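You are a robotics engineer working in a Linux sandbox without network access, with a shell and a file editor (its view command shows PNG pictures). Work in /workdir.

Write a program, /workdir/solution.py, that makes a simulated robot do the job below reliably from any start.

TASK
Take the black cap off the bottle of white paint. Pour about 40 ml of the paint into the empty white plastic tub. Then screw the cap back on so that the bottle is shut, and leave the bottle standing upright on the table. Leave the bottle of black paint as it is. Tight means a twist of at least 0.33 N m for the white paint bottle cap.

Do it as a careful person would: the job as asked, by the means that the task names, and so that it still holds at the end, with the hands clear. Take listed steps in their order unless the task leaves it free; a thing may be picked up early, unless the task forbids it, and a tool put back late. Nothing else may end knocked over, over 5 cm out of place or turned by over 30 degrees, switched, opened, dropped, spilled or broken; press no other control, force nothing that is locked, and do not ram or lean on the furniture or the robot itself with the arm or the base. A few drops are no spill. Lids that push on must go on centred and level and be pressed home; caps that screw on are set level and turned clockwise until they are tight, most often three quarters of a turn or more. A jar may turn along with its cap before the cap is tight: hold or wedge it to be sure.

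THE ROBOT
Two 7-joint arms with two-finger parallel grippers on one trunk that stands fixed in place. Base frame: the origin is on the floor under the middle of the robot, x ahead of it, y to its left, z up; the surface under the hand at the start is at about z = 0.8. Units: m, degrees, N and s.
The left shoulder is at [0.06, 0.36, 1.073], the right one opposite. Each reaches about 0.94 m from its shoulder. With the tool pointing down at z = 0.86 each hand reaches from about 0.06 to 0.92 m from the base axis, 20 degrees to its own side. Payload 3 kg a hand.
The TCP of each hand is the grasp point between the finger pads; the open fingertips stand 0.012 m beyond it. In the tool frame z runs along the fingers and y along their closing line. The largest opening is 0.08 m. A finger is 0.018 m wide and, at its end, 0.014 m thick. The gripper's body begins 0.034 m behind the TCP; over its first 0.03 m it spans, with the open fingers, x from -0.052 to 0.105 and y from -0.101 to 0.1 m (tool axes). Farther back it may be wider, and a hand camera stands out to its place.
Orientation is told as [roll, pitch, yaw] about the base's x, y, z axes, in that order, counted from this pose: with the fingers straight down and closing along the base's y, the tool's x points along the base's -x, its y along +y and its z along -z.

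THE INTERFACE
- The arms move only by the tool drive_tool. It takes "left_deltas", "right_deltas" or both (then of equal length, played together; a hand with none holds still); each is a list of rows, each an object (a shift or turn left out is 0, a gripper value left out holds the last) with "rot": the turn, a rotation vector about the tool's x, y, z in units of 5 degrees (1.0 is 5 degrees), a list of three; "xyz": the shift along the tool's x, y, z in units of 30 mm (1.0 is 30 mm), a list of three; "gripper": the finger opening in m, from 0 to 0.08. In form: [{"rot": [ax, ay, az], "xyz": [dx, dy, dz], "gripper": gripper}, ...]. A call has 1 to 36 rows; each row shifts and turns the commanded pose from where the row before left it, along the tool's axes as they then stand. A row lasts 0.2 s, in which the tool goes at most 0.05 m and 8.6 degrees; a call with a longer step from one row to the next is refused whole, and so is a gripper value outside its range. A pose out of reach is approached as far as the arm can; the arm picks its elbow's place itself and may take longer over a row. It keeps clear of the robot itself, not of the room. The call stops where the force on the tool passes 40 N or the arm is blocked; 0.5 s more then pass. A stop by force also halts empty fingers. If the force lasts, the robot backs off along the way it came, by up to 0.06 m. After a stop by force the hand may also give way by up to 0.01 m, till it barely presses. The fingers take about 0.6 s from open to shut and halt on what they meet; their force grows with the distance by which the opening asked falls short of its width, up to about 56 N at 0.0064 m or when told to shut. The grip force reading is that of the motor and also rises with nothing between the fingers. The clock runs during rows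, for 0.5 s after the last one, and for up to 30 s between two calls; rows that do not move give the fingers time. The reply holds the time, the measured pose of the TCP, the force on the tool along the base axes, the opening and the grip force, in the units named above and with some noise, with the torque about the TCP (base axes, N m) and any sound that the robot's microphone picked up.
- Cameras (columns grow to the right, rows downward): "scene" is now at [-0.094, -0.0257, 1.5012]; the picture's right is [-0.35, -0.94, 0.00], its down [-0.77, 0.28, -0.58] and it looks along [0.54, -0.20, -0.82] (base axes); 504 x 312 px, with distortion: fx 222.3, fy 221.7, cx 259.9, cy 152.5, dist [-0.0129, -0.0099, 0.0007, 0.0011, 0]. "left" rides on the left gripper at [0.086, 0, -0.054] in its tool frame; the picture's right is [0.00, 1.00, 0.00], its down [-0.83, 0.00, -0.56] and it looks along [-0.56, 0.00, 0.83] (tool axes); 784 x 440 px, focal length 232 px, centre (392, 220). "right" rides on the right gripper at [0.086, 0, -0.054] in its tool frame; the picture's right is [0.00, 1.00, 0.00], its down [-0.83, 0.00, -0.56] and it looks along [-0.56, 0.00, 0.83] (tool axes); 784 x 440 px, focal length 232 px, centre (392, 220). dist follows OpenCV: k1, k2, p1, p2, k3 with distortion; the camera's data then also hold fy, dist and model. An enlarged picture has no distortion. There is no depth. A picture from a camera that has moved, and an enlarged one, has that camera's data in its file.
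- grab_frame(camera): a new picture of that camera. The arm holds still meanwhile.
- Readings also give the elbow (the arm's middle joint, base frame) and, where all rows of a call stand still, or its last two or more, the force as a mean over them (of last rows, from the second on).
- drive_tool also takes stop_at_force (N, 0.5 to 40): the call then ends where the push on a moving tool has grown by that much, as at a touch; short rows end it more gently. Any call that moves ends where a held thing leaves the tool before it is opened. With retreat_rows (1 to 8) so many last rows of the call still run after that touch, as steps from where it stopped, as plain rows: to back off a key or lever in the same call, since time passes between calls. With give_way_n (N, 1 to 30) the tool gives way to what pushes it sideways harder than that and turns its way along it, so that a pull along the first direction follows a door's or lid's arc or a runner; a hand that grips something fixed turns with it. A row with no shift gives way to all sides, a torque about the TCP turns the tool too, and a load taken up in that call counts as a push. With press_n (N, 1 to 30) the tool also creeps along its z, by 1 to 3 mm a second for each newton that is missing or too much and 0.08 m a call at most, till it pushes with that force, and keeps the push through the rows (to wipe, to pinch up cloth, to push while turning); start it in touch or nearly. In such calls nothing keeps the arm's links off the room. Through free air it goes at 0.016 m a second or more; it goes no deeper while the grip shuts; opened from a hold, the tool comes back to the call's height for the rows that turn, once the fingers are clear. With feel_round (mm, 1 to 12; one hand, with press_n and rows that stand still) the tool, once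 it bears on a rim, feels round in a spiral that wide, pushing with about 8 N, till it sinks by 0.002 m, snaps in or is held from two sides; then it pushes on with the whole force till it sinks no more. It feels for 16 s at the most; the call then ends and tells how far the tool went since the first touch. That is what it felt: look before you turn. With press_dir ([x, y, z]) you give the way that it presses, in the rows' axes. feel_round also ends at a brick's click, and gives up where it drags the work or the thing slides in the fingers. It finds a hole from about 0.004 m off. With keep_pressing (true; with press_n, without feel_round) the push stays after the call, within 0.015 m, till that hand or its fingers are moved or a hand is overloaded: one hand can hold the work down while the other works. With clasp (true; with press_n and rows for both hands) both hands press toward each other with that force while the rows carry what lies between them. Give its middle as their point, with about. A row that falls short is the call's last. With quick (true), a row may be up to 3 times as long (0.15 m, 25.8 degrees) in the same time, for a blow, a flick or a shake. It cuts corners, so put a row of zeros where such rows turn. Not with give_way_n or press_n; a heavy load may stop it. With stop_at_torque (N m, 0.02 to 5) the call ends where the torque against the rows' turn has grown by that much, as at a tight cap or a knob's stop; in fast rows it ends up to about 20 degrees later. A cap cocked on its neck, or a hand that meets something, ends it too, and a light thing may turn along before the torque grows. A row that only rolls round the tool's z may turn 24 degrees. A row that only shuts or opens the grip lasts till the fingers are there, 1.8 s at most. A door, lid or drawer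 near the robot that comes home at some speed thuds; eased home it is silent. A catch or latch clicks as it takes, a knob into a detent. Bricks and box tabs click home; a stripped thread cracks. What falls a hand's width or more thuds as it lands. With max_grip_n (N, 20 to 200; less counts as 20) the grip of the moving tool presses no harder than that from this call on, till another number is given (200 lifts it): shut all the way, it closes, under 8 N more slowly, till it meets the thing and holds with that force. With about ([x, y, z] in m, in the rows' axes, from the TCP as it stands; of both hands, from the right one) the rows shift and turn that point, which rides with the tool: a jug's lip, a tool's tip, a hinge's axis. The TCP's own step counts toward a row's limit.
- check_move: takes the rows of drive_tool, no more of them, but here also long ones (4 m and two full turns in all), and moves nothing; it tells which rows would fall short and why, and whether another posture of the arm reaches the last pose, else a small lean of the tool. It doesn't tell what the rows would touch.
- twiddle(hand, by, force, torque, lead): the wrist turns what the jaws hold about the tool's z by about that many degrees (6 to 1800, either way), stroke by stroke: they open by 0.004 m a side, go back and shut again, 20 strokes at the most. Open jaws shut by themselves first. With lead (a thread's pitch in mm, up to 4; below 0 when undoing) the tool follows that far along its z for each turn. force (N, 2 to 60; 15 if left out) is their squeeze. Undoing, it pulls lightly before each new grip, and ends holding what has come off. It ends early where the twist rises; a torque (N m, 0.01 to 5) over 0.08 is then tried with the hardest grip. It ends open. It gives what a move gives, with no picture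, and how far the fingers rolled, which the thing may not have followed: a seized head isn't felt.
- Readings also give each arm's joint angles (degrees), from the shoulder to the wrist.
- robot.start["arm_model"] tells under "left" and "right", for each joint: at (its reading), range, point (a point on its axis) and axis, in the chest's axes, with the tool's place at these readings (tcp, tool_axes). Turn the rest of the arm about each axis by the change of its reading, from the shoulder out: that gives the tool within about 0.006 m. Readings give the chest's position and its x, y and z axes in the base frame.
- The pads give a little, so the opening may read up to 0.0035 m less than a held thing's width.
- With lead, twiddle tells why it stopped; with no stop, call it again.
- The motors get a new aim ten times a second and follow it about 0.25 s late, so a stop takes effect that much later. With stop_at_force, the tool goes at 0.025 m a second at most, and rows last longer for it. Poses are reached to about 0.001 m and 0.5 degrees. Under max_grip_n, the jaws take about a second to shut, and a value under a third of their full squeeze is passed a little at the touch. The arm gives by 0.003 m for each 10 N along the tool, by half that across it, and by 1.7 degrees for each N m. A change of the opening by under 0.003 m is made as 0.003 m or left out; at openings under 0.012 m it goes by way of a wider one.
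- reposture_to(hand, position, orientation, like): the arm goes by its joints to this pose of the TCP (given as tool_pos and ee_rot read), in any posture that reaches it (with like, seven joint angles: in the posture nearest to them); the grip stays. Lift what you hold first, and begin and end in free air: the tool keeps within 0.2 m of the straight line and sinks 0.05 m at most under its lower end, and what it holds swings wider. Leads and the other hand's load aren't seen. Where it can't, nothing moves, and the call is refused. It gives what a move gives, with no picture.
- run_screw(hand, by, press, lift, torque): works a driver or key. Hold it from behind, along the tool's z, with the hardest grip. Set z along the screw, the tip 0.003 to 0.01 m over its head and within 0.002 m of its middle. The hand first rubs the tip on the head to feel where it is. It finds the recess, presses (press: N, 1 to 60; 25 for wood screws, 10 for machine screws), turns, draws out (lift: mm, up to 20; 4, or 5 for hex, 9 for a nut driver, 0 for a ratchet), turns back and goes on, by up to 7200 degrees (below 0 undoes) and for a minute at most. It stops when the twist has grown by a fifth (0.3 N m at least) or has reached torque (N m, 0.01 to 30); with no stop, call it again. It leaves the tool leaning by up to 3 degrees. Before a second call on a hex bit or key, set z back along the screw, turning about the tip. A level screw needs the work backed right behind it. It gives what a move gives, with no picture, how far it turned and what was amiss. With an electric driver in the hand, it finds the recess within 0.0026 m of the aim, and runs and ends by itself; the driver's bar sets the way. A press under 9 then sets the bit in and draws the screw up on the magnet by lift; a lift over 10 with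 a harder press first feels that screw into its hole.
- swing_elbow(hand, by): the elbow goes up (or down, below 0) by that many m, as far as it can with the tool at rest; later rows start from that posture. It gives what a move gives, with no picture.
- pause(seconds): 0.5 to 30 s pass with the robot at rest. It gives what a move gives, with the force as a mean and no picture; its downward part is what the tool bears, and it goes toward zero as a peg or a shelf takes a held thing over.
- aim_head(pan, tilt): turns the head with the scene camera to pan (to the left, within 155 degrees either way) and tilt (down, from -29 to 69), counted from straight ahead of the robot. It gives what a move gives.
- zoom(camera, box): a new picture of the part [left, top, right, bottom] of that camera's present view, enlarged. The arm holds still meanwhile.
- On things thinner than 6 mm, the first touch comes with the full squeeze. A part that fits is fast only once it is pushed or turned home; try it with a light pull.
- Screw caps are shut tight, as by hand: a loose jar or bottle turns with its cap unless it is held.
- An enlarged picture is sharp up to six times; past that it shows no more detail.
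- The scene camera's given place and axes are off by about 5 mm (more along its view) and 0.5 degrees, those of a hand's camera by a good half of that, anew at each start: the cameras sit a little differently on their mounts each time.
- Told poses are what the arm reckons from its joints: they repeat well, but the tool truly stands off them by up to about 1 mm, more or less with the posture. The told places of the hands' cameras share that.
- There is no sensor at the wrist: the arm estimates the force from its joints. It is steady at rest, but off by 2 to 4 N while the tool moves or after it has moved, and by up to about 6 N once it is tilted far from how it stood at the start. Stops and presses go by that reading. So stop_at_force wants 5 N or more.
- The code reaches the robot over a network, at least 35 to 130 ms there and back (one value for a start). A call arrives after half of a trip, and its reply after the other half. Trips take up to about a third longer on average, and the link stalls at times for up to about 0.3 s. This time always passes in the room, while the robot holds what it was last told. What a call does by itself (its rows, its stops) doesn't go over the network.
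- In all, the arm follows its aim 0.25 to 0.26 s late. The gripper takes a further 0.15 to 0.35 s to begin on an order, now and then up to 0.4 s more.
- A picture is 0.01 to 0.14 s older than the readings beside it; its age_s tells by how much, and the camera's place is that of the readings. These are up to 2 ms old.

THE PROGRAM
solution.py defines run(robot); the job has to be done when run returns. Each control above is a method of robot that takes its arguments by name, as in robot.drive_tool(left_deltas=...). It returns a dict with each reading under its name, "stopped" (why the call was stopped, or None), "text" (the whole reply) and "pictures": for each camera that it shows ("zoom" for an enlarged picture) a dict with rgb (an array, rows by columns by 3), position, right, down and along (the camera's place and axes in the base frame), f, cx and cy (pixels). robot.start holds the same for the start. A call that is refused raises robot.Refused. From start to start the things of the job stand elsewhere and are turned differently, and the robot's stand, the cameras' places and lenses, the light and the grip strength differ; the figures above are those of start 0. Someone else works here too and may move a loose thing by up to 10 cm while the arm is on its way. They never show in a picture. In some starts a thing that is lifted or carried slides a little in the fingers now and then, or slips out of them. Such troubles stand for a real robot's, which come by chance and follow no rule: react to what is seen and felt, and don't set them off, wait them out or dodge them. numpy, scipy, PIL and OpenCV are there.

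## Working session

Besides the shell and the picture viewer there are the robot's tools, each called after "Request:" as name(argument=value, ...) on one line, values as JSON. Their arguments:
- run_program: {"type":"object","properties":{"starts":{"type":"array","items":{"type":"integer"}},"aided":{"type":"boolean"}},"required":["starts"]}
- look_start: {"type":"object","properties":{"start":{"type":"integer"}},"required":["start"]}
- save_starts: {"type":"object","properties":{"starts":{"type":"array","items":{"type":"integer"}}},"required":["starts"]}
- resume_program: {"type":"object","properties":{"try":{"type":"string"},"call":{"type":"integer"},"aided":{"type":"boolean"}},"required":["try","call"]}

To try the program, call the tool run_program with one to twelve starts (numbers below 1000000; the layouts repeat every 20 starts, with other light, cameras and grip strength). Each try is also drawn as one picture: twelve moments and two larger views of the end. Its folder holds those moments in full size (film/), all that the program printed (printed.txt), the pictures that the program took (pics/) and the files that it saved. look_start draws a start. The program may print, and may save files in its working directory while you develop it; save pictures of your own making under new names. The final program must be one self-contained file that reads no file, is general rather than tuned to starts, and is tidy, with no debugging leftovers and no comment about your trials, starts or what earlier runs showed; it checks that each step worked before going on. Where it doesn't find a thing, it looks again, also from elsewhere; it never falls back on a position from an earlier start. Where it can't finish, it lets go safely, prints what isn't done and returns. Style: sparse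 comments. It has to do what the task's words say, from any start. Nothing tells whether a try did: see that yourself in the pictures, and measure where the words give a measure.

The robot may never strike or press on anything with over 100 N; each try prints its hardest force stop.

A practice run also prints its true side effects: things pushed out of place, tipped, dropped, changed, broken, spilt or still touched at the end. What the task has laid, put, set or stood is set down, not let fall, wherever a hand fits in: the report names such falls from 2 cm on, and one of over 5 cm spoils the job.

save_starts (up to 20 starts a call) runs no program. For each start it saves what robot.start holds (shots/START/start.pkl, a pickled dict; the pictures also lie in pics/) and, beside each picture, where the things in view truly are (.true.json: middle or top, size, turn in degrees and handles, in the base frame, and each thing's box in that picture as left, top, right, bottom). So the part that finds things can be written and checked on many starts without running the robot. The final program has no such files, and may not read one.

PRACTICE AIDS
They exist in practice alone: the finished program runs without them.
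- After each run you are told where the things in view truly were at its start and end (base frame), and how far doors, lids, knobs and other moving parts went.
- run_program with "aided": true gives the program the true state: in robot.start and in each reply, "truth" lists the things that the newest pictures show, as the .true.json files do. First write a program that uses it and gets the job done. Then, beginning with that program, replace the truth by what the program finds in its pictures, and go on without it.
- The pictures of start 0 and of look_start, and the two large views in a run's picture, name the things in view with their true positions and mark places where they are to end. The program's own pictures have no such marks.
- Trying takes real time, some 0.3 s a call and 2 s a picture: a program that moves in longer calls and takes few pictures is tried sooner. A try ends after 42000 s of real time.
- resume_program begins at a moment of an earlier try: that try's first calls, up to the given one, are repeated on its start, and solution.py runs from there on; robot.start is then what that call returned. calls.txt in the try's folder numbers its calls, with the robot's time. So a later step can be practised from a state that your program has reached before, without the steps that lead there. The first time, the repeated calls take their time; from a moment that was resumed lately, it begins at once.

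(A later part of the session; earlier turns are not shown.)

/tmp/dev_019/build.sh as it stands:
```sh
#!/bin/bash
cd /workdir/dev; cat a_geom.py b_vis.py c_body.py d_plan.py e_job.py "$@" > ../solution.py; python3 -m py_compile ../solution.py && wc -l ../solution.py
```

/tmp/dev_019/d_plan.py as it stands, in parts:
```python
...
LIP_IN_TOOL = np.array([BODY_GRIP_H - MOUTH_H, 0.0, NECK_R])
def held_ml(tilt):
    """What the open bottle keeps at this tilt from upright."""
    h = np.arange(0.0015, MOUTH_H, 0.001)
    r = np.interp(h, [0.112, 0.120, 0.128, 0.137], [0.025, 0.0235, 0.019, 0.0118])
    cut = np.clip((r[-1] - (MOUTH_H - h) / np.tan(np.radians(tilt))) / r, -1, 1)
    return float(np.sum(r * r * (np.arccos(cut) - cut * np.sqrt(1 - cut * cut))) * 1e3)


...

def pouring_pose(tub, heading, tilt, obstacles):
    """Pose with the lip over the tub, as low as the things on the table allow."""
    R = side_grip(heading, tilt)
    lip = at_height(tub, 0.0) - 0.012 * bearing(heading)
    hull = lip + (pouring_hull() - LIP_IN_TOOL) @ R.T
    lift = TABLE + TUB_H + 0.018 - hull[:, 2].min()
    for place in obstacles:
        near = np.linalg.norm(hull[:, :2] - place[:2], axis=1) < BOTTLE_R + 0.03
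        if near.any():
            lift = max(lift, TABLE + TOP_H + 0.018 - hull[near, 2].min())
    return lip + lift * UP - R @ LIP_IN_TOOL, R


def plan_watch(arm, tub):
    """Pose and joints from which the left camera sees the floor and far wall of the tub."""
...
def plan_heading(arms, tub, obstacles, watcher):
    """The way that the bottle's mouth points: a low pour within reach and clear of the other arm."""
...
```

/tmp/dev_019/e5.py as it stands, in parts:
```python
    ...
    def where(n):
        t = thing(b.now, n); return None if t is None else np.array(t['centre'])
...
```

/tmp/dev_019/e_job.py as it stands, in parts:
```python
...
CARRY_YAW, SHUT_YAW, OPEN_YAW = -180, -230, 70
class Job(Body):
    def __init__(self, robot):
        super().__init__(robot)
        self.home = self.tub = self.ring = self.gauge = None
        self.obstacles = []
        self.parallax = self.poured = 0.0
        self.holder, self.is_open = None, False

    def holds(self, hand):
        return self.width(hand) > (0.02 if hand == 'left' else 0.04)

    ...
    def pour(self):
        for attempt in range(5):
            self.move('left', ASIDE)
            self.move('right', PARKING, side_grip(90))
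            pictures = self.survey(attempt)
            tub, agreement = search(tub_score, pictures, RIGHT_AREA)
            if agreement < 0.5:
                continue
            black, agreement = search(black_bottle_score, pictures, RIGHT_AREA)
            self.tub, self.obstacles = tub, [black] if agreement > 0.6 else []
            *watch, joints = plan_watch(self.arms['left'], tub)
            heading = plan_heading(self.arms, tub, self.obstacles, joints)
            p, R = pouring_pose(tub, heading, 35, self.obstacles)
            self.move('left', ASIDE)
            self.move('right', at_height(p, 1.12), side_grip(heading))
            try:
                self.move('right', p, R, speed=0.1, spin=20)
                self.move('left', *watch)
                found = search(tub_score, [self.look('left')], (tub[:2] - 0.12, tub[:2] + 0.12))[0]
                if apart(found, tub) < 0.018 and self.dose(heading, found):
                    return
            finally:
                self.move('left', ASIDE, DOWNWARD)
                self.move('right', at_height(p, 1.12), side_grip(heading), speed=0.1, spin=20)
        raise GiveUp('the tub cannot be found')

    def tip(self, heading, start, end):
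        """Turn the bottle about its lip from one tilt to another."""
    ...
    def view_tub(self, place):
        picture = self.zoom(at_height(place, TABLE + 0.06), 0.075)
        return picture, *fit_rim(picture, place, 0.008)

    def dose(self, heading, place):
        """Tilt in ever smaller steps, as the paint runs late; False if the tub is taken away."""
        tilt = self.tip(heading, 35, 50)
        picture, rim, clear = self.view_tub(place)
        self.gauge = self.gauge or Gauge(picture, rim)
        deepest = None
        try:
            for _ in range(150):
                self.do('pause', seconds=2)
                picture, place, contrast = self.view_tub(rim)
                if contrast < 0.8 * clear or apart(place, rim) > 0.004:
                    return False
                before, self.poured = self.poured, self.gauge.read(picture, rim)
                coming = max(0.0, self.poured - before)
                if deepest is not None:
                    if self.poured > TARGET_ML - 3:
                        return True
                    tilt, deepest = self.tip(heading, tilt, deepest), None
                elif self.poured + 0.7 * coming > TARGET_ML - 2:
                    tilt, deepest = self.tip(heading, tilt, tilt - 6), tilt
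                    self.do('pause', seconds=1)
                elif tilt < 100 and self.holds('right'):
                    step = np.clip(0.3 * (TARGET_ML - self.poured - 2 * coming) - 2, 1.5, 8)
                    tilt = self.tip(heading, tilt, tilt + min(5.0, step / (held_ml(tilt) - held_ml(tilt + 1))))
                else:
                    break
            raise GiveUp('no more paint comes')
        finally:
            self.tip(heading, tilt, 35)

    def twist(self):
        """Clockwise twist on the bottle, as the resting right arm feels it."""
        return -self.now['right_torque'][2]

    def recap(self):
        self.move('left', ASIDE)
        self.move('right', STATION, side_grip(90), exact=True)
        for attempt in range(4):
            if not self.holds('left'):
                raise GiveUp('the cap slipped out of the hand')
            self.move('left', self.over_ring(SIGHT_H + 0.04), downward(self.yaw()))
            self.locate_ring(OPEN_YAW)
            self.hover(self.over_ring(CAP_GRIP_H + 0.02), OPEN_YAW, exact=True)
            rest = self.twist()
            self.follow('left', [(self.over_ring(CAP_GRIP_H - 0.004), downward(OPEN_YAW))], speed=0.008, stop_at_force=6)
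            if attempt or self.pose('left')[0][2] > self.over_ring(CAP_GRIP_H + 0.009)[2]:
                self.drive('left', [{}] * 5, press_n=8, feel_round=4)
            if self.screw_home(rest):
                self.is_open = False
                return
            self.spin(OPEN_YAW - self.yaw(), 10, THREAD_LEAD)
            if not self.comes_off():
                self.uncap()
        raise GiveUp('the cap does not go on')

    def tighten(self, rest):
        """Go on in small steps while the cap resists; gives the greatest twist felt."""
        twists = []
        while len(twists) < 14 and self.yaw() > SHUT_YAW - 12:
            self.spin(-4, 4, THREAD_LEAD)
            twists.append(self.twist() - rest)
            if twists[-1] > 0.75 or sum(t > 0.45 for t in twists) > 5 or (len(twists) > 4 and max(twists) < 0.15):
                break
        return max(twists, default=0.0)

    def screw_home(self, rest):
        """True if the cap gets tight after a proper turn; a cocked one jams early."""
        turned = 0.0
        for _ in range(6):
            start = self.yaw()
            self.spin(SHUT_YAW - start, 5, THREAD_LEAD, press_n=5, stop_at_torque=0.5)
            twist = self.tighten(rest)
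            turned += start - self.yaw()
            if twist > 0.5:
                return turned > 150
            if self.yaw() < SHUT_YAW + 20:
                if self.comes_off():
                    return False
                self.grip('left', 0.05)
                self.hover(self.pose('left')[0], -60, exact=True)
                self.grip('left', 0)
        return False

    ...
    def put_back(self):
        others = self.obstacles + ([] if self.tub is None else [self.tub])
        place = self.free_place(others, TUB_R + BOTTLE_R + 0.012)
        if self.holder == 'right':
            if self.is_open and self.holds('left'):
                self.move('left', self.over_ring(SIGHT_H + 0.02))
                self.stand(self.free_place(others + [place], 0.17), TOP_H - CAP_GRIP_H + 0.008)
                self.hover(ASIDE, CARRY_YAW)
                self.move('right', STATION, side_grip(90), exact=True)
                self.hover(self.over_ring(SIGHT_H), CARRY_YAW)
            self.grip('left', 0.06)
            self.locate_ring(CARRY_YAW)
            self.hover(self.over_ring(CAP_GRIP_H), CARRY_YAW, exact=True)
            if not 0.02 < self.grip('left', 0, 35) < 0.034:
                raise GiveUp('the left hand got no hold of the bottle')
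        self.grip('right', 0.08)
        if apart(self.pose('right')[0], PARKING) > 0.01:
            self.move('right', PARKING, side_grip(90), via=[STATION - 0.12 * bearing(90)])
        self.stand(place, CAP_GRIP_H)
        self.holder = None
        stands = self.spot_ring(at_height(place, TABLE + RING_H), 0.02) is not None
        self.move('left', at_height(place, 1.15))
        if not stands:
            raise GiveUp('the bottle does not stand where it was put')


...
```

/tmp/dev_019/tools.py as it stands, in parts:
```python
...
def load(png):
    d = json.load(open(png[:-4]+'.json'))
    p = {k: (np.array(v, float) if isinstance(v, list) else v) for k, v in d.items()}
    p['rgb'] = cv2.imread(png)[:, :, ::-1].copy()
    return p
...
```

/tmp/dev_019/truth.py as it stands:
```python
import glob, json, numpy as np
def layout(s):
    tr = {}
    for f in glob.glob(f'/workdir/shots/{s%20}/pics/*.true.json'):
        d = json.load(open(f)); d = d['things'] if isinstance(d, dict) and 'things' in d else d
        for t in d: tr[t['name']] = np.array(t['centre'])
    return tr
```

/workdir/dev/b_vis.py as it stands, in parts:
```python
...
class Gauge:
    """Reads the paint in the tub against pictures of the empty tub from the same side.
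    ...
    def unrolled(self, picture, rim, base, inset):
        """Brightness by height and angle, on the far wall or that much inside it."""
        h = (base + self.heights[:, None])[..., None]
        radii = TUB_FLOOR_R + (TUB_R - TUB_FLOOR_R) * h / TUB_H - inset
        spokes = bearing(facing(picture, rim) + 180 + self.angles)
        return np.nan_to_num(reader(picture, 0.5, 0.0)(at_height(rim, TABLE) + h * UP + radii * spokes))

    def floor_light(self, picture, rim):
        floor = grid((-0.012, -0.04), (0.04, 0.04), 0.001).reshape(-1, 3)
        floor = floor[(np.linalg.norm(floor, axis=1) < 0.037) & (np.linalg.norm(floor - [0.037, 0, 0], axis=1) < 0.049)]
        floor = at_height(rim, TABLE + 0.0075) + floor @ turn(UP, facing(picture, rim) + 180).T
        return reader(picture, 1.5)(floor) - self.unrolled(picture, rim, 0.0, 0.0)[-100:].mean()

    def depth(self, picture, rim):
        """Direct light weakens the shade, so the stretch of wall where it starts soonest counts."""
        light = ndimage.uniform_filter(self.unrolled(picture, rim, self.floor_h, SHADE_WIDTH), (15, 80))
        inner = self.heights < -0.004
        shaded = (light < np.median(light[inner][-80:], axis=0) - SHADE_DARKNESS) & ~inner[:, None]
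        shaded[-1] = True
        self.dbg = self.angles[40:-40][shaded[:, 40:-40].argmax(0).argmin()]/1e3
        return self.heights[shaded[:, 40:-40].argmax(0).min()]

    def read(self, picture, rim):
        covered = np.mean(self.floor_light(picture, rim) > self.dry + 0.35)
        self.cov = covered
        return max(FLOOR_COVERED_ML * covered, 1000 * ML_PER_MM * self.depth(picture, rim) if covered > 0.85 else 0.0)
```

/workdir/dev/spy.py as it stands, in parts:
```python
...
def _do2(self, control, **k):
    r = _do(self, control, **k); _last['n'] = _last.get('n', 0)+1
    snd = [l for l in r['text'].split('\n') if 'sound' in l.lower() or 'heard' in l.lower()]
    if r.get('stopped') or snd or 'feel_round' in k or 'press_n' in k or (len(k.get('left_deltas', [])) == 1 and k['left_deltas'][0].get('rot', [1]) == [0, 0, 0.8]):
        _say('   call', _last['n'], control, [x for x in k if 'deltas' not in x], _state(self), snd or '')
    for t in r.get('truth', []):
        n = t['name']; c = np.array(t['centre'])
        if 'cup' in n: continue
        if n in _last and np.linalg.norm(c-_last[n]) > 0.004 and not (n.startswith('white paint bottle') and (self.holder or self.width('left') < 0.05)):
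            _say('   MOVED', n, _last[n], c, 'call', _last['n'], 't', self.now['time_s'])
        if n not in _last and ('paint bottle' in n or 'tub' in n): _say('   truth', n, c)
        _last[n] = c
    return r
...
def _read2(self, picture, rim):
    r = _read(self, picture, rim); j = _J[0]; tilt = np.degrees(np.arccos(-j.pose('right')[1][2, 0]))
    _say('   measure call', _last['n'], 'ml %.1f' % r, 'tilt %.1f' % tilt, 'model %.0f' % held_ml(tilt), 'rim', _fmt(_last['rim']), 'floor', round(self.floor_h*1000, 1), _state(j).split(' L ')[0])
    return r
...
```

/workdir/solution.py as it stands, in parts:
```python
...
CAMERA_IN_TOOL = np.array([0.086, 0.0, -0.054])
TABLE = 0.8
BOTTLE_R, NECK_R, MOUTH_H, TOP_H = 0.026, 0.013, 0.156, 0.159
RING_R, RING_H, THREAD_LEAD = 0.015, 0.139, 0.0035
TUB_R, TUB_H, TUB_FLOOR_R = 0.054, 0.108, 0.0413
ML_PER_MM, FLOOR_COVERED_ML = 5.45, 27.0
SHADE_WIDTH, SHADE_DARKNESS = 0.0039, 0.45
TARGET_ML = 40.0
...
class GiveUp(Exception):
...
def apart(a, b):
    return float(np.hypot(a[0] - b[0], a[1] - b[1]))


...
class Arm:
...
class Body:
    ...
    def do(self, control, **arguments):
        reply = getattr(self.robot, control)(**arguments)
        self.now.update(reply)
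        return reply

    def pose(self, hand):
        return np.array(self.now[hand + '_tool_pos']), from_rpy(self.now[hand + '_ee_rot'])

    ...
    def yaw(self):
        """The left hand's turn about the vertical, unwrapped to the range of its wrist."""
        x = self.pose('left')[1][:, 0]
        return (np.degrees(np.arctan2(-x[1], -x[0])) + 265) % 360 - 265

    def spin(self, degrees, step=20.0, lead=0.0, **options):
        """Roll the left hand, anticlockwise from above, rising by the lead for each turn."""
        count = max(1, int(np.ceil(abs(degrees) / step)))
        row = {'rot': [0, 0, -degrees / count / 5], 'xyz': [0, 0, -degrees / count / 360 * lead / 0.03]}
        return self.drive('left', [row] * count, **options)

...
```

```bash
cd /workdir; python3 - <<'E'
s=open('dev/b_vis.py').read()
i=s.index("    def depth(self")
s=s[:i]+'''    def depth(self, picture, rim):
        """Direct light weakens the shade, so the stretch of wall where it starts soonest counts."""
        light = ndimage.uniform_filter(self.unrolled(picture, rim, self.floor_h, SHADE_WIDTH), (15, 80))[:, 40:-40]
        inner = self.heights < -0.004
        shaded = light < np.median(light[inner][-80:], axis=0) - SHADE_DARKNESS
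        return min(self.heights[shaded.any(1) & ~inner], default=0.0)

    def read(self, picture, rim):
        covered = np.mean(self.floor_light(picture, rim) > self.dry + 0.35)
        by_depth = 1000 * ML_PER_MM * self.depth(picture, rim) if covered > 0.85 else 0.0
        return max(FLOOR_COVERED_ML * covered, by_depth)

'''
open('dev/b_vis.py','w').write(s)

s=open('dev/d_plan.py').read()
s=s.replace('''    """What the open bottle keeps at this tilt from upright."""''','''    """Roughly what the open bottle keeps at this tilt from upright."""''')
s=s.replace('''def pouring_pose(tub, heading, tilt, obstacles):
    """Pose with the lip over the tub, as low as the things on the table allow."""''','''def pouring_pose(tub, heading, tilt, black):
    """Pose with the lip low over the tub. A black bottle that was not seen may be anywhere."""''')
s=s.replace('''    lift = TABLE + TUB_H + 0.018 - hull[:, 2].min()
    for place in obstacles:
        near = np.linalg.norm(hull[:, :2] - place[:2], axis=1) < BOTTLE_R + 0.03
        if near.any():
            lift = max(lift, TABLE + TOP_H + 0.018 - hull[near, 2].min())
''','''    near = black is None or np.linalg.norm(hull[:, :2] - black[:2], axis=1) < BOTTLE_R + 0.03
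    lift = np.max(TABLE + np.where(near, TOP_H, TUB_H) + 0.018 - hull[:, 2])
''')
s=s.replace('obstacles','black')
open('dev/d_plan.py','w').write(s)

s=open('dev/e_job.py').read()
s=s.replace('''        self.home = self.tub = self.ring = self.gauge = None
        self.obstacles = []
''','''        self.home = self.tub = self.black = self.ring = self.gauge = None
''')
s=s.replace("self.tub, self.obstacles = tub, [black] if agreement > 0.6 else []","self.tub, self.black = tub, black if agreement > 0.65 else None")
s=s.replace("others = self.obstacles + ([] if self.tub is None else [self.tub])","others = [place for place in (self.tub, self.black) if place is not None]")
s=s.replace('self.obstacles','self.black')
i=s.index("    def dose(self"); j=s.index("    def recap(self")
s=s[:i]+'''    def dose(self, heading, place):
        """Tilt in ever smaller steps, as the paint runs late; False if the tub is taken away."""
        tilt = self.tip(heading, 35, 50)
        picture, rim, clear = self.view_tub(place)
        if self.poured < 2:
            self.gauge = Gauge([picture, self.view_tub(rim)[0], self.view_tub(rim)[0]], rim)
        deepest, start_ml, expected = None, self.poured, 0.0
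        try:
            while self.holds('right') and tilt < 105 and expected < TARGET_ML + 30:
                picture, place, contrast = self.view_tub(rim)
                if contrast < 0.8 * clear or apart(place, rim) > 0.004:
                    return False
                before, self.poured = self.poured, self.gauge.read(picture, rim)
                if deepest is not None:
                    if self.poured > TARGET_ML - 5.5:
                        return True
                    tilt, deepest = self.tip(heading, tilt, deepest), None
                elif self.poured > TARGET_ML - 2:
                    tilt, deepest = self.tip(heading, tilt, tilt - 6), tilt
                    self.do('pause', seconds=3)
                else:
                    missing = TARGET_ML - self.poured - 2 * max(0.0, self.poured - before)
                    step = float(np.clip(0.3 * missing - 3, 2.8, 8))
                    tilt = self.tip(heading, tilt, tilt + min(5.0, step / (held_ml(tilt) - held_ml(tilt + 1))))
                    expected = expected + step if self.poured > start_ml + 6 else self.poured
                    self.do('pause', seconds=step / 4)
            raise GiveUp('the paint in the tub does not rise as it should')
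        finally:
            self.tip(heading, tilt, 35)

    def twist(self):
        """Clockwise twist on the cap, as both arms feel it."""
        return (self.now['left_torque'][2] - self.now['right_torque'][2]) / 2

'''+s[j:]
i=s.index("    def tighten(self"); j=s.index("    def screw_home(self")
s=s[:i]+'''    def tighten(self, rest):
        """Go on in small steps till the seal is pressed home; gives the greatest twist felt."""
        twists = []
        while len(twists) < 20 and self.yaw() > SHUT_YAW - 14:
            self.spin(-2, 2, THREAD_LEAD)
            twists.append(self.twist() - rest)
            if twists[-1] > 0.8 or sum(t > 0.4 for t in twists) > 6 or (len(twists) > 7 and max(twists) < 0.2):
                break
        return max(twists, default=0.0)

'''+s[j:]
s=s.replace("if twist > 0.5:","if twist > 0.45:")
open('dev/e_job.py','w').write(s)

s=open('dev/spy.py').read()
s=s.replace("== [0, 0, 0.8]","== [0, 0, 0.4]")
s=s.replace("'floor', round(self.floor_h*1000, 1)","'floor', round(self.floor_h.mean()*1000, 1), 'z %.3f' % j.pose('right')[0][2]")
open('dev/spy.py','w').write(s)
E
dev/build.sh spy.py; grep -n obstacles solution.py; cat > /tmp/t5.py <<'E'
import sys,pickle; sys.path.insert(0,'/workdir/dev')
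from truth import *
for f in ('a_geom','b_vis','c_body','d_plan'): exec(open(f'/workdir/dev/{f}.py').read())
st=pickle.load(open('/workdir/shots/0/start.pkl','rb'))
arms={h:Arm(st,h) for h in ('left','right')}
for s in range(20):
    L=layout(s); tub=L['used mixing tub']*[1,1,0]; b=L.get('black paint bottle')
    p,R,q=plan_watch(arms['left'],tub)
    back=apart(p+R@CAMERA_IN_TOOL,tub)
    out=[]
    for bl in (b,None):
        h=plan_heading(arms,tub,bl,q); pp,RR=pouring_pose(tub,h,82,bl); out.append((h,round((pp+RR@LIP_IN_TOOL)[2]-0.908,3)))
    print(s,tub[:2],b,'back %.2f'%back,out)
E
python3 /tmp/t5.py
```

```text
837 ../solution.py
0 [ 0.668 -0.184] [ 0.579 -0.338  0.878] back 0.15 [(90, np.float64(0.053)), (90, np.float64(0.104))]
1 [ 0.731 -0.328] [ 0.453 -0.538  0.878] back 0.15 [(90, np.float64(0.053)), (90, np.float64(0.104))]
2 [ 0.496 -0.091] [ 0.626 -0.29   0.878] back 0.15 [(90, np.float64(0.053)), (90, np.float64(0.104))]
3 [ 0.541 -0.166] [ 0.467 -0.414  0.878] back 0.15 [(90, np.float64(0.053)), (90, np.float64(0.104))]
4 [ 0.517 -0.166] [ 0.501 -0.502  0.878] back 0.15 [(90, np.float64(0.053)), (90, np.float64(0.104))]
5 [ 0.565 -0.225] [ 0.631 -0.713  0.878] back 0.15 [(90, np.float64(0.053)), (90, np.float64(0.104))]
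6 [ 0.557 -0.089] [ 0.512 -0.294  0.878] back 0.15 [(105, np.float64(0.053)), (90, np.float64(0.104))]
7 [ 0.689 -0.152] [ 0.69  -0.313  0.878] back 0.15 [(45, np.float64(0.053)), (90, np.float64(0.104))]
8 [ 0.541 -0.163] [ 0.511 -0.489  0.878] back 0.15 [(90, np.float64(0.053)), (90, np.float64(0.104))]
9 [ 0.542 -0.315] [ 0.562 -0.676  0.878] back 0.15 [(90, np.float64(0.053)), (90, np.float64(0.104))]
10 [ 0.49  -0.114] [ 0.576 -0.228  0.878] back 0.15 [(75, np.float64(0.053)), (90, np.float64(0.104))]
11 [ 0.533 -0.326] [ 0.527 -0.546  0.878] back 0.15 [(105, np.float64(0.053)), (90, np.float64(0.104))]
12 [ 0.502 -0.057] [ 0.632 -0.417  0.878] back 0.15 [(90, np.float64(0.053)), (90, np.float64(0.104))]
13 [ 0.553 -0.241] [ 0.56  -0.36   0.878] back 0.15 [(30, np.float64(0.053)), (90, np.float64(0.104))]
14 [ 0.765 -0.326] [ 0.639 -0.46   0.878] back 0.15 [(90, np.float64(0.053)), (90, np.float64(0.104))]
15 [ 0.614 -0.163] [ 0.619 -0.339  0.878] back 0.15 [(60, np.float64(0.053)), (90, np.float64(0.104))]
16 [ 0.587 -0.27 ] [ 0.661 -0.466  0.878] back 0.15 [(75, np.float64(0.053)), (90, np.float64(0.104))]
17 [ 0.506 -0.158] [ 0.424 -0.474  0.878] back 0.15 [(90, np.float64(0.053)), (90, np.float64(0.104))]
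18 [ 0.56  -0.228] [ 0.367 -0.377  0.878] back 0.15 [(90, np.float64(0.053)), (90, np.float64(0.104))]
19 [ 0.496 -0.249] [ 0.603 -0.616  0.878] back 0.15 [(90, np.float64(0.053)), (90, np.float64(0.104))]
```

Request:
run_program(starts=[125,129,131,139,120,121,122,123], aided=true)

```text
start 125: the program ran to its end; ended at 285 s after 209 calls; force stops 0; side effects: none; picture: runs/024_start125/film.png
truly, at the start (base frame, m): white paint bottle middle [0.537, 0.088, 0.878], turned -44.0 degrees; used mixing tub middle [0.565, -0.225, 0.854], turned 122.0 degrees; black paint bottle middle [0.631, -0.713, 0.878], turned 34.0 degrees; white paint bottle cap middle [0.537, 0.088, 0.951], turned -44.0 degrees; empty paper cup middle [0.69, 0.3, 0.839], turned -90.0 degrees; empty paper cup middle [0.705, 0.4, 0.839], turned -20.0 degrees; empty paper cup middle [0.815, 0.36, 0.839], turned 50.0 degrees
truly, at the end (base frame, m): white paint bottle middle [0.537, 0.094, 0.878], turned -46.0 degrees; used mixing tub middle [0.565, -0.225, 0.854], turned 122.0 degrees; black paint bottle middle [0.631, -0.713, 0.878], turned 34.0 degrees; white paint bottle cap middle [0.537, 0.094, 0.951], turned -22.0 degrees; black paint bottle cap middle [0.631, -0.713, 0.951], turned 34.0 degrees; foam brush middle [0.725, 0.024, 0.809], turned -130.0 degrees; empty paper cup middle [0.69, 0.3, 0.839], turned -90.0 degrees; foam brush head middle [0.785, 0.094, 0.811]; upturned paper cup middle [0.822, -0.036, 0.839], turned 87.0 degrees
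Poured about 40 ml.

start 129: the program ran to its end; ended at 311 s after 219 calls; force stops 0; side effects: none; picture: runs/024_start129/film.png
truly, at the start (base frame, m): white paint bottle middle [0.452, -0.117, 0.878], turned -45.0 degrees; used mixing tub middle [0.542, -0.315, 0.854], turned -172.0 degrees; black paint bottle middle [0.562, -0.676, 0.878], turned 14.0 degrees; white paint bottle cap middle [0.452, -0.117, 0.951], turned -45.0 degrees; black paint bottle cap middle [0.562, -0.676, 0.951], turned 14.0 degrees; foam brush middle [0.675, 0.024, 0.809], turned -130.0 degrees
truly, at the end (base frame, m): white paint bottle middle [0.456, -0.11, 0.878], turned -46.0 degrees; used mixing tub middle [0.542, -0.315, 0.854], turned -172.0 degrees; black paint bottle middle [0.562, -0.676, 0.878], turned 14.0 degrees; white paint bottle cap middle [0.456, -0.11, 0.952], turned -15.0 degrees; black paint bottle cap middle [0.562, -0.676, 0.951], turned 14.0 degrees; foam brush middle [0.675, 0.024, 0.809], turned -130.0 degrees; upturned paper cup middle [0.772, -0.036, 0.839], turned 87.0 degrees
The bottle slipped out of the hand.
Poured about 40 ml.

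start 131: the program ran to its end; ended at 254 s after 191 calls; force stops 0; side effects: none; picture: runs/024_start131/film.png
truly, at the start (base frame, m): white paint bottle middle [0.448, 0.015, 0.878], turned -176.0 degrees; used mixing tub middle [0.533, -0.326, 0.854], turned 40.0 degrees; black paint bottle middle [0.527, -0.546, 0.878], turned 87.0 degrees; white paint bottle cap middle [0.448, 0.015, 0.951], turned -176.0 degrees; black paint bottle cap middle [0.527, -0.546, 0.951], turned 87.0 degrees
truly, at the end (base frame, m): white paint bottle middle [0.448, 0.014, 0.878], turned -177.0 degrees; used mixing tub middle [0.533, -0.326, 0.854], turned 40.0 degrees; black paint bottle middle [0.527, -0.546, 0.878], turned 87.0 degrees; white paint bottle cap middle [0.448, 0.014, 0.951], turned -148.0 degrees; black paint bottle cap middle [0.527, -0.546, 0.951], turned 87.0 degrees; foam brush middle [0.675, 0.024, 0.809], turned -130.0 degrees; upturned paper cup middle [0.772, -0.036, 0.839], turned 87.0 degrees
Poured about 40 ml.

start 139: the program ran to its end; ended at 273 s after 204 calls; force stops 0; side effects: none; picture: runs/024_start139/film.png
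truly, at the start (base frame, m): white paint bottle middle [0.572, 0.244, 0.878], turned -5.0 degrees; used mixing tub middle [0.496, -0.249, 0.854], turned -78.0 degrees; black paint bottle middle [0.603, -0.616, 0.878], turned 55.0 degrees; white paint bottle cap middle [0.572, 0.244, 0.951], turned -5.0 degrees; empty paper cup middle [0.69, 0.35, 0.839], turned -90.0 degrees; empty paper cup middle [0.705, 0.45, 0.839], turned -20.0 degrees
truly, at the end (base frame, m): white paint bottle middle [0.57, 0.244, 0.878], turned -16.0 degrees; used mixing tub middle [0.496, -0.249, 0.854], turned -78.0 degrees; black paint bottle middle [0.603, -0.616, 0.878], turned 55.0 degrees; white paint bottle cap middle [0.57, 0.244, 0.951], turned 22.0 degrees; black paint bottle cap middle [0.603, -0.616, 0.951], turned 55.0 degrees; empty paper cup middle [0.69, 0.35, 0.839], turned -90.0 degrees; empty paper cup middle [0.705, 0.45, 0.839], turned -20.0 degrees; foam brush middle [0.725, 0.074, 0.809], turned -130.0 degrees; foam brush head middle [0.785, 0.144, 0.811]; empty paper cup middle [0.815, 0.41, 0.839], turned 50.0 degrees
Poured about 39 ml.

start 120: the program ran to its end; ended at 272 s after 202 calls; force stops 0; side effects: none; picture: runs/024_start120/film.png
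truly, at the start (base frame, m): white paint bottle middle [0.521, 0.023, 0.878], turned -103.0 degrees; used mixing tub middle [0.668, -0.184, 0.854], turned 22.0 degrees; black paint bottle middle [0.579, -0.338, 0.878], turned 132.0 degrees; black paint bottle cap middle [0.579, -0.338, 0.951], turned 132.0 degrees; white paint bottle cap middle [0.521, 0.023, 0.951], turned -103.0 degrees; foam brush middle [0.725, 0.124, 0.809], turned -130.0 degrees
truly, at the end (base frame, m): white paint bottle middle [0.522, 0.033, 0.878], turned -105.0 degrees; used mixing tub middle [0.668, -0.184, 0.854], turned 22.0 degrees; black paint bottle middle [0.579, -0.338, 0.878], turned 132.0 degrees; white paint bottle cap middle [0.522, 0.033, 0.951], turned -75.0 degrees; black paint bottle cap middle [0.579, -0.338, 0.951], turned 132.0 degrees; foam brush middle [0.725, 0.124, 0.809], turned -130.0 degrees; upturned paper cup middle [0.822, 0.064, 0.839], turned 87.0 degrees
Poured about 40 ml.

start 121: the program ran to its end; ended at 293 s after 210 calls; force stops 0; side effects: none; picture: runs/024_start121/film.png
truly, at the start (base frame, m): white paint bottle middle [0.489, 0.005, 0.878], turned 114.0 degrees; used mixing tub middle [0.731, -0.328, 0.854], turned -84.0 degrees; black paint bottle middle [0.453, -0.538, 0.878], turned -39.0 degrees; white paint bottle cap middle [0.489, 0.005, 0.951], turned 114.0 degrees; black paint bottle cap middle [0.453, -0.538, 0.951], turned -39.0 degrees; foam brush middle [0.725, 0.074, 0.809], turned -130.0 degrees; foam brush head middle [0.785, 0.144, 0.811]; upturned paper cup middle [0.822, 0.014, 0.839], turned 87.0 degrees; empty paper cup middle [0.69, 0.35, 0.839], turned -90.0 degrees
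truly, at the end (base frame, m): white paint bottle middle [0.489, 0.005, 0.878], turned 110.0 degrees; used mixing tub middle [0.731, -0.328, 0.854], turned -84.0 degrees; black paint bottle middle [0.453, -0.538, 0.878], turned -39.0 degrees; white paint bottle cap middle [0.489, 0.005, 0.951], turned 140.0 degrees; black paint bottle cap middle [0.453, -0.538, 0.951], turned -39.0 degrees; foam brush middle [0.725, 0.074, 0.809], turned -130.0 degrees
Poured about 43 ml.

start 122: the program ran to its end; ended at 286 s after 208 calls; force stops 0; side effects: none; picture: runs/024_start122/film.png
truly, at the start (base frame, m): white paint bottle middle [0.473, 0.059, 0.878], turned -21.0 degrees; used mixing tub middle [0.496, -0.091, 0.854], turned 36.0 degrees; black paint bottle middle [0.626, -0.29, 0.878], turned -166.0 degrees; black paint bottle cap middle [0.626, -0.29, 0.951], turned -166.0 degrees; white paint bottle cap middle [0.473, 0.059, 0.951], turned -21.0 degrees; empty paper cup middle [0.69, 0.4, 0.839], turned -90.0 degrees
truly, at the end (base frame, m): white paint bottle middle [0.471, 0.061, 0.878], turned -21.0 degrees; used mixing tub middle [0.496, -0.091, 0.854], turned 36.0 degrees; black paint bottle middle [0.626, -0.29, 0.878], turned -166.0 degrees; white paint bottle cap middle [0.471, 0.061, 0.951], turned 7.0 degrees; black paint bottle cap middle [0.626, -0.29, 0.951], turned -166.0 degrees; foam brush middle [0.725, 0.124, 0.809], turned -130.0 degrees
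Poured about 39 ml.

start 123: the program ran to its end; ended at 247 s after 188 calls; force stops 1, the hardest at 60 N; side effects: white bottle is still touched; white bottle/cap is still touched; picture: runs/024_start123/film.png
truly, at the start (base frame, m): white paint bottle middle [0.57, 0.134, 0.878], turned 5.0 degrees; used mixing tub middle [0.541, -0.166, 0.854], turned -50.0 degrees; black paint bottle middle [0.467, -0.414, 0.878], turned -164.0 degrees; white paint bottle cap middle [0.57, 0.134, 0.951], turned 5.0 degrees; black paint bottle cap middle [0.467, -0.414, 0.951], turned -164.0 degrees
truly, at the end (base frame, m): white paint bottle middle [0.485, -0.026, 1.095], turned 7.0 degrees; used mixing tub middle [0.541, -0.166, 0.854], turned -50.0 degrees; black paint bottle middle [0.467, -0.414, 0.878], turned -164.0 degrees; white paint bottle cap middle [0.487, -0.022, 1.169], turned 24.0 degrees; black paint bottle cap middle [0.467, -0.414, 0.951], turned -164.0 degrees; foam brush middle [0.775, 0.124, 0.809], turned -130.0 degrees; upturned paper cup middle [0.872, 0.064, 0.839], turned 87.0 degrees
Not done: standing the bottle on the table (the right hand did not get where it should (stopped in row 4 (right hand): the force on the tool passed its limit at 60 N (the readings are from after the stop); the commanded pose is now the measured one)).
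Poured about 39 ml.
```

```bash
cd /workdir; grep -v measure runs/024_start123/log.txt | tail -24 | cut -c1-250; tail -8 runs/024_start123/calls.txt; ls runs/024_start123/pics | tail -8
```

```text
dose (90 [ 540. -164.    0.]) -> True | t 189.3 w 0.0292 0.0506 tle/r [-16  -1  -2] t35 y8 cap/l [0 0 6] t33 y-66 L [ 491.1  -12.7 1092.5] yaw 56 F [-1.2, -0.5, 0.5] Tz 0.13 0.03 
pour () -> None | t 195.0 w 0.0292 0.05 tle/r [-17  -1   0] t0 y13 cap/l [0 0 6] t0 y-129 L [ 499.4  200.1 1330.1] yaw 0 F [-0.9, -1.4, -0.3] Tz -0.04 0.1 
   fit_ring ({} [ 500.4    0.3 1158.5] 0.02) -> ([ 502.6    1.4 1158.5] 0.7893)
   fit_ring ({} [ 500.4    0.3 1158.5] 0.02) -> ([ 501.1   -0.4 1158.5] 0.8829)
locate_ring (70) -> None | t 208.2 w 0.0292 0.05 tle/r [-17  -1   0] t0 y13 cap/l [0 0 6] t0 y-59 L [ 500.8   -0.4 1207.9] yaw 70 F [0.1, -0.8, -0.4] Tz -0.01 0.09 
   call 167 drive_tool ['stop_at_force'] t 214.3 w 0.0292 0.05 tle/r [-17  -1   0] t0 y13 cap/l [0 0 5] t0 y-59 L [ 502.     0.5 1177.5] yaw 70 F [-1.5, 0.4, 0.8] Tz 0.15 0.04 stopped in row 15 (left hand): the force on the tool changed 
   call 168 drive_tool ['press_n', 'stop_at_torque'] t 222.1 w 0.0292 0.05 tle/r [-16  -1   0] t0 y13 cap/l [-1 -1  6] t0 y124 L [ 501.8    0.4 1174.6] yaw -107 F [-0.6, -0.5, 4.8] Tz 0.04 0.07  
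   call 169 drive_tool ['press_n', 'stop_at_torque'] t 226.5 w 0.0292 0.05 tle/r [-17  -1   0] t0 y12 cap/l [0 0 6] t0 y39 L [ 502.    1. 1174.] yaw -192 F [2.5, -1.0, 1.1] Tz -0.15 0.29 stopped in row 18 (left hand): the torque grew by the amount 
   call 170 drive_tool [] t 227.3 w 0.0292 0.05 tle/r [-17  -1   0] t0 y12 cap/l [0 0 6] t0 y38 L [ 502.1    1.  1173.8] yaw -193 F [1.6, -0.6, -0.2] Tz 0.31 -0.17  
   call 171 drive_tool [] t 228.5 w 0.0292 0.05 tle/r [-17  -1   0] t0 y12 cap/l [0 0 6] t0 y35 L [ 502.5    1.2 1174.1] yaw -195 F [0.8, -0.2, -0.4] Tz 0.71 -0.66  
   call 172 drive_tool [] t 229.2 w 0.0292 0.05 tle/r [-17  -1   0] t0 y12 cap/l [-1  0  6] t0 y33 L [ 502.8    1.  1174. ] yaw -197 F [0.3, 0.1, 0.3] Tz 0.63 -0.67  
   call 173 drive_tool [] t 230.0 w 0.0292 0.05 tle/r [-17  -1   0] t0 y12 cap/l [-1  0  6] t0 y32 L [ 502.7    1.1 1173.9] yaw -199 F [0.1, -0.3, 0.5] Tz 0.64 -0.68  
   call 174 drive_tool [] t 230.8 w 0.0292 0.05 tle/r [-17  -1   0] t0 y12 cap/l [-1  0  6] t0 y29 L [ 502.7    1.1 1173.9] yaw -201 F [0.4, -2.1, -1.1] Tz 0.61 -0.62  
   call 175 drive_tool [] t 231.6 w 0.0292 0.05 tle/r [-17  -1   0] t0 y11 cap/l [0 1 6] t0 y28 L [ 502.7    0.6 1173.8] yaw -203 F [-0.6, -0.2, -0.4] Tz 0.94 -0.8  
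tighten (0.04) -> 0.83 | t 231.6 w 0.0292 0.05 tle/r [-17  -1   0] t0 y11 cap/l [0 1 6] t0 y28 L [ 502.7    0.6 1173.8] yaw -203 F [-0.6, -0.2, -0.4] Tz 0.94 -0.8 
screw_home (0.04) -> True | t 231.6 w 0.0292 0.05 tle/r [-17  -1   0] t0 y11 cap/l [0 1 6] t0 y28 L [ 502.7    0.6 1173.8] yaw -203 F [-0.6, -0.2, -0.4] Tz 0.94 -0.8 
recap () -> None | t 231.6 w 0.0292 0.05 tle/r [-17  -1   0] t0 y11 cap/l [0 1 6] t0 y28 L [ 502.7    0.6 1173.8] yaw -203 F [-0.6, -0.2, -0.4] Tz 0.94 -0.8 
grip (left 0.06) -> 0.0602 | t 232.8 w 0.0602 0.05 tle/r [-17  -1   0] t1 y12 L [ 502.1    0.8 1173.9] yaw -203 F [-0.2, -0.5, -1.2] Tz 0.01 0.01 
   fit_ring ({} [ 501.8    0.5 1157.8] 0.02) -> ([ 500.6    1.5 1157.8] 0.8396)
   fit_ring ({} [ 501.8    0.5 1157.8] 0.02) -> ([ 503.8    0.5 1157.8] 0.8939)
locate_ring (-180) -> None | t 239.7 w 0.0602 0.05 tle/r [-17  -1   0] t1 y12 L [ 502.1    0.5 1207.7] yaw -180 F [1.1, -0.1, -2.6] Tz -0.04 0.08 
grip (left 0 35) -> 0.0296 | t 244.7 w 0.0296 0.05 tle/r [-17  -1   0] t0 y12 cap/l [-1  0  5] t0 y29 L [ 502.2    1.2 1172.8] yaw -180 F [1.8, -0.1, -0.2] Tz 0.27 -0.04 
grip (right 0.08) -> 0.079 | t 245.9 w 0.0296 0.079 tle/l [-3  1 78] t3 y11 cap/l [-1  1  5] t2 y28 L [ 497.    -1.1 1172.8] yaw -180 F [-14.8, 0.6, 0.7] Tz -0.08 0.36 
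   call 188 drive_tool [] t 247.1 w 0.0298 0.08 tle/l [-7  2 78] t4 y7 cap/l [-4  1  5] t4 y24 L [ 492.2  -20.  1173.1] yaw -181 F [7.2, -4.5, 0.6] Tz 0.14 -0.19 stopped in row 4 (right hand): the force on the tool passed  
181 239.7 s drive_tool
182 239.8 s zoom
183 240.7 s drive_tool
184 241.5 s drive_tool
185 242.3 s drive_tool
186 244.7 s drive_tool
187 245.9 s drive_tool
188 247.1 s drive_tool
188_zoom.json
188_zoom.png
191_zoom.json
191_zoom.png
209_zoom.json
209_zoom.png
212_zoom.json
212_zoom.png
```

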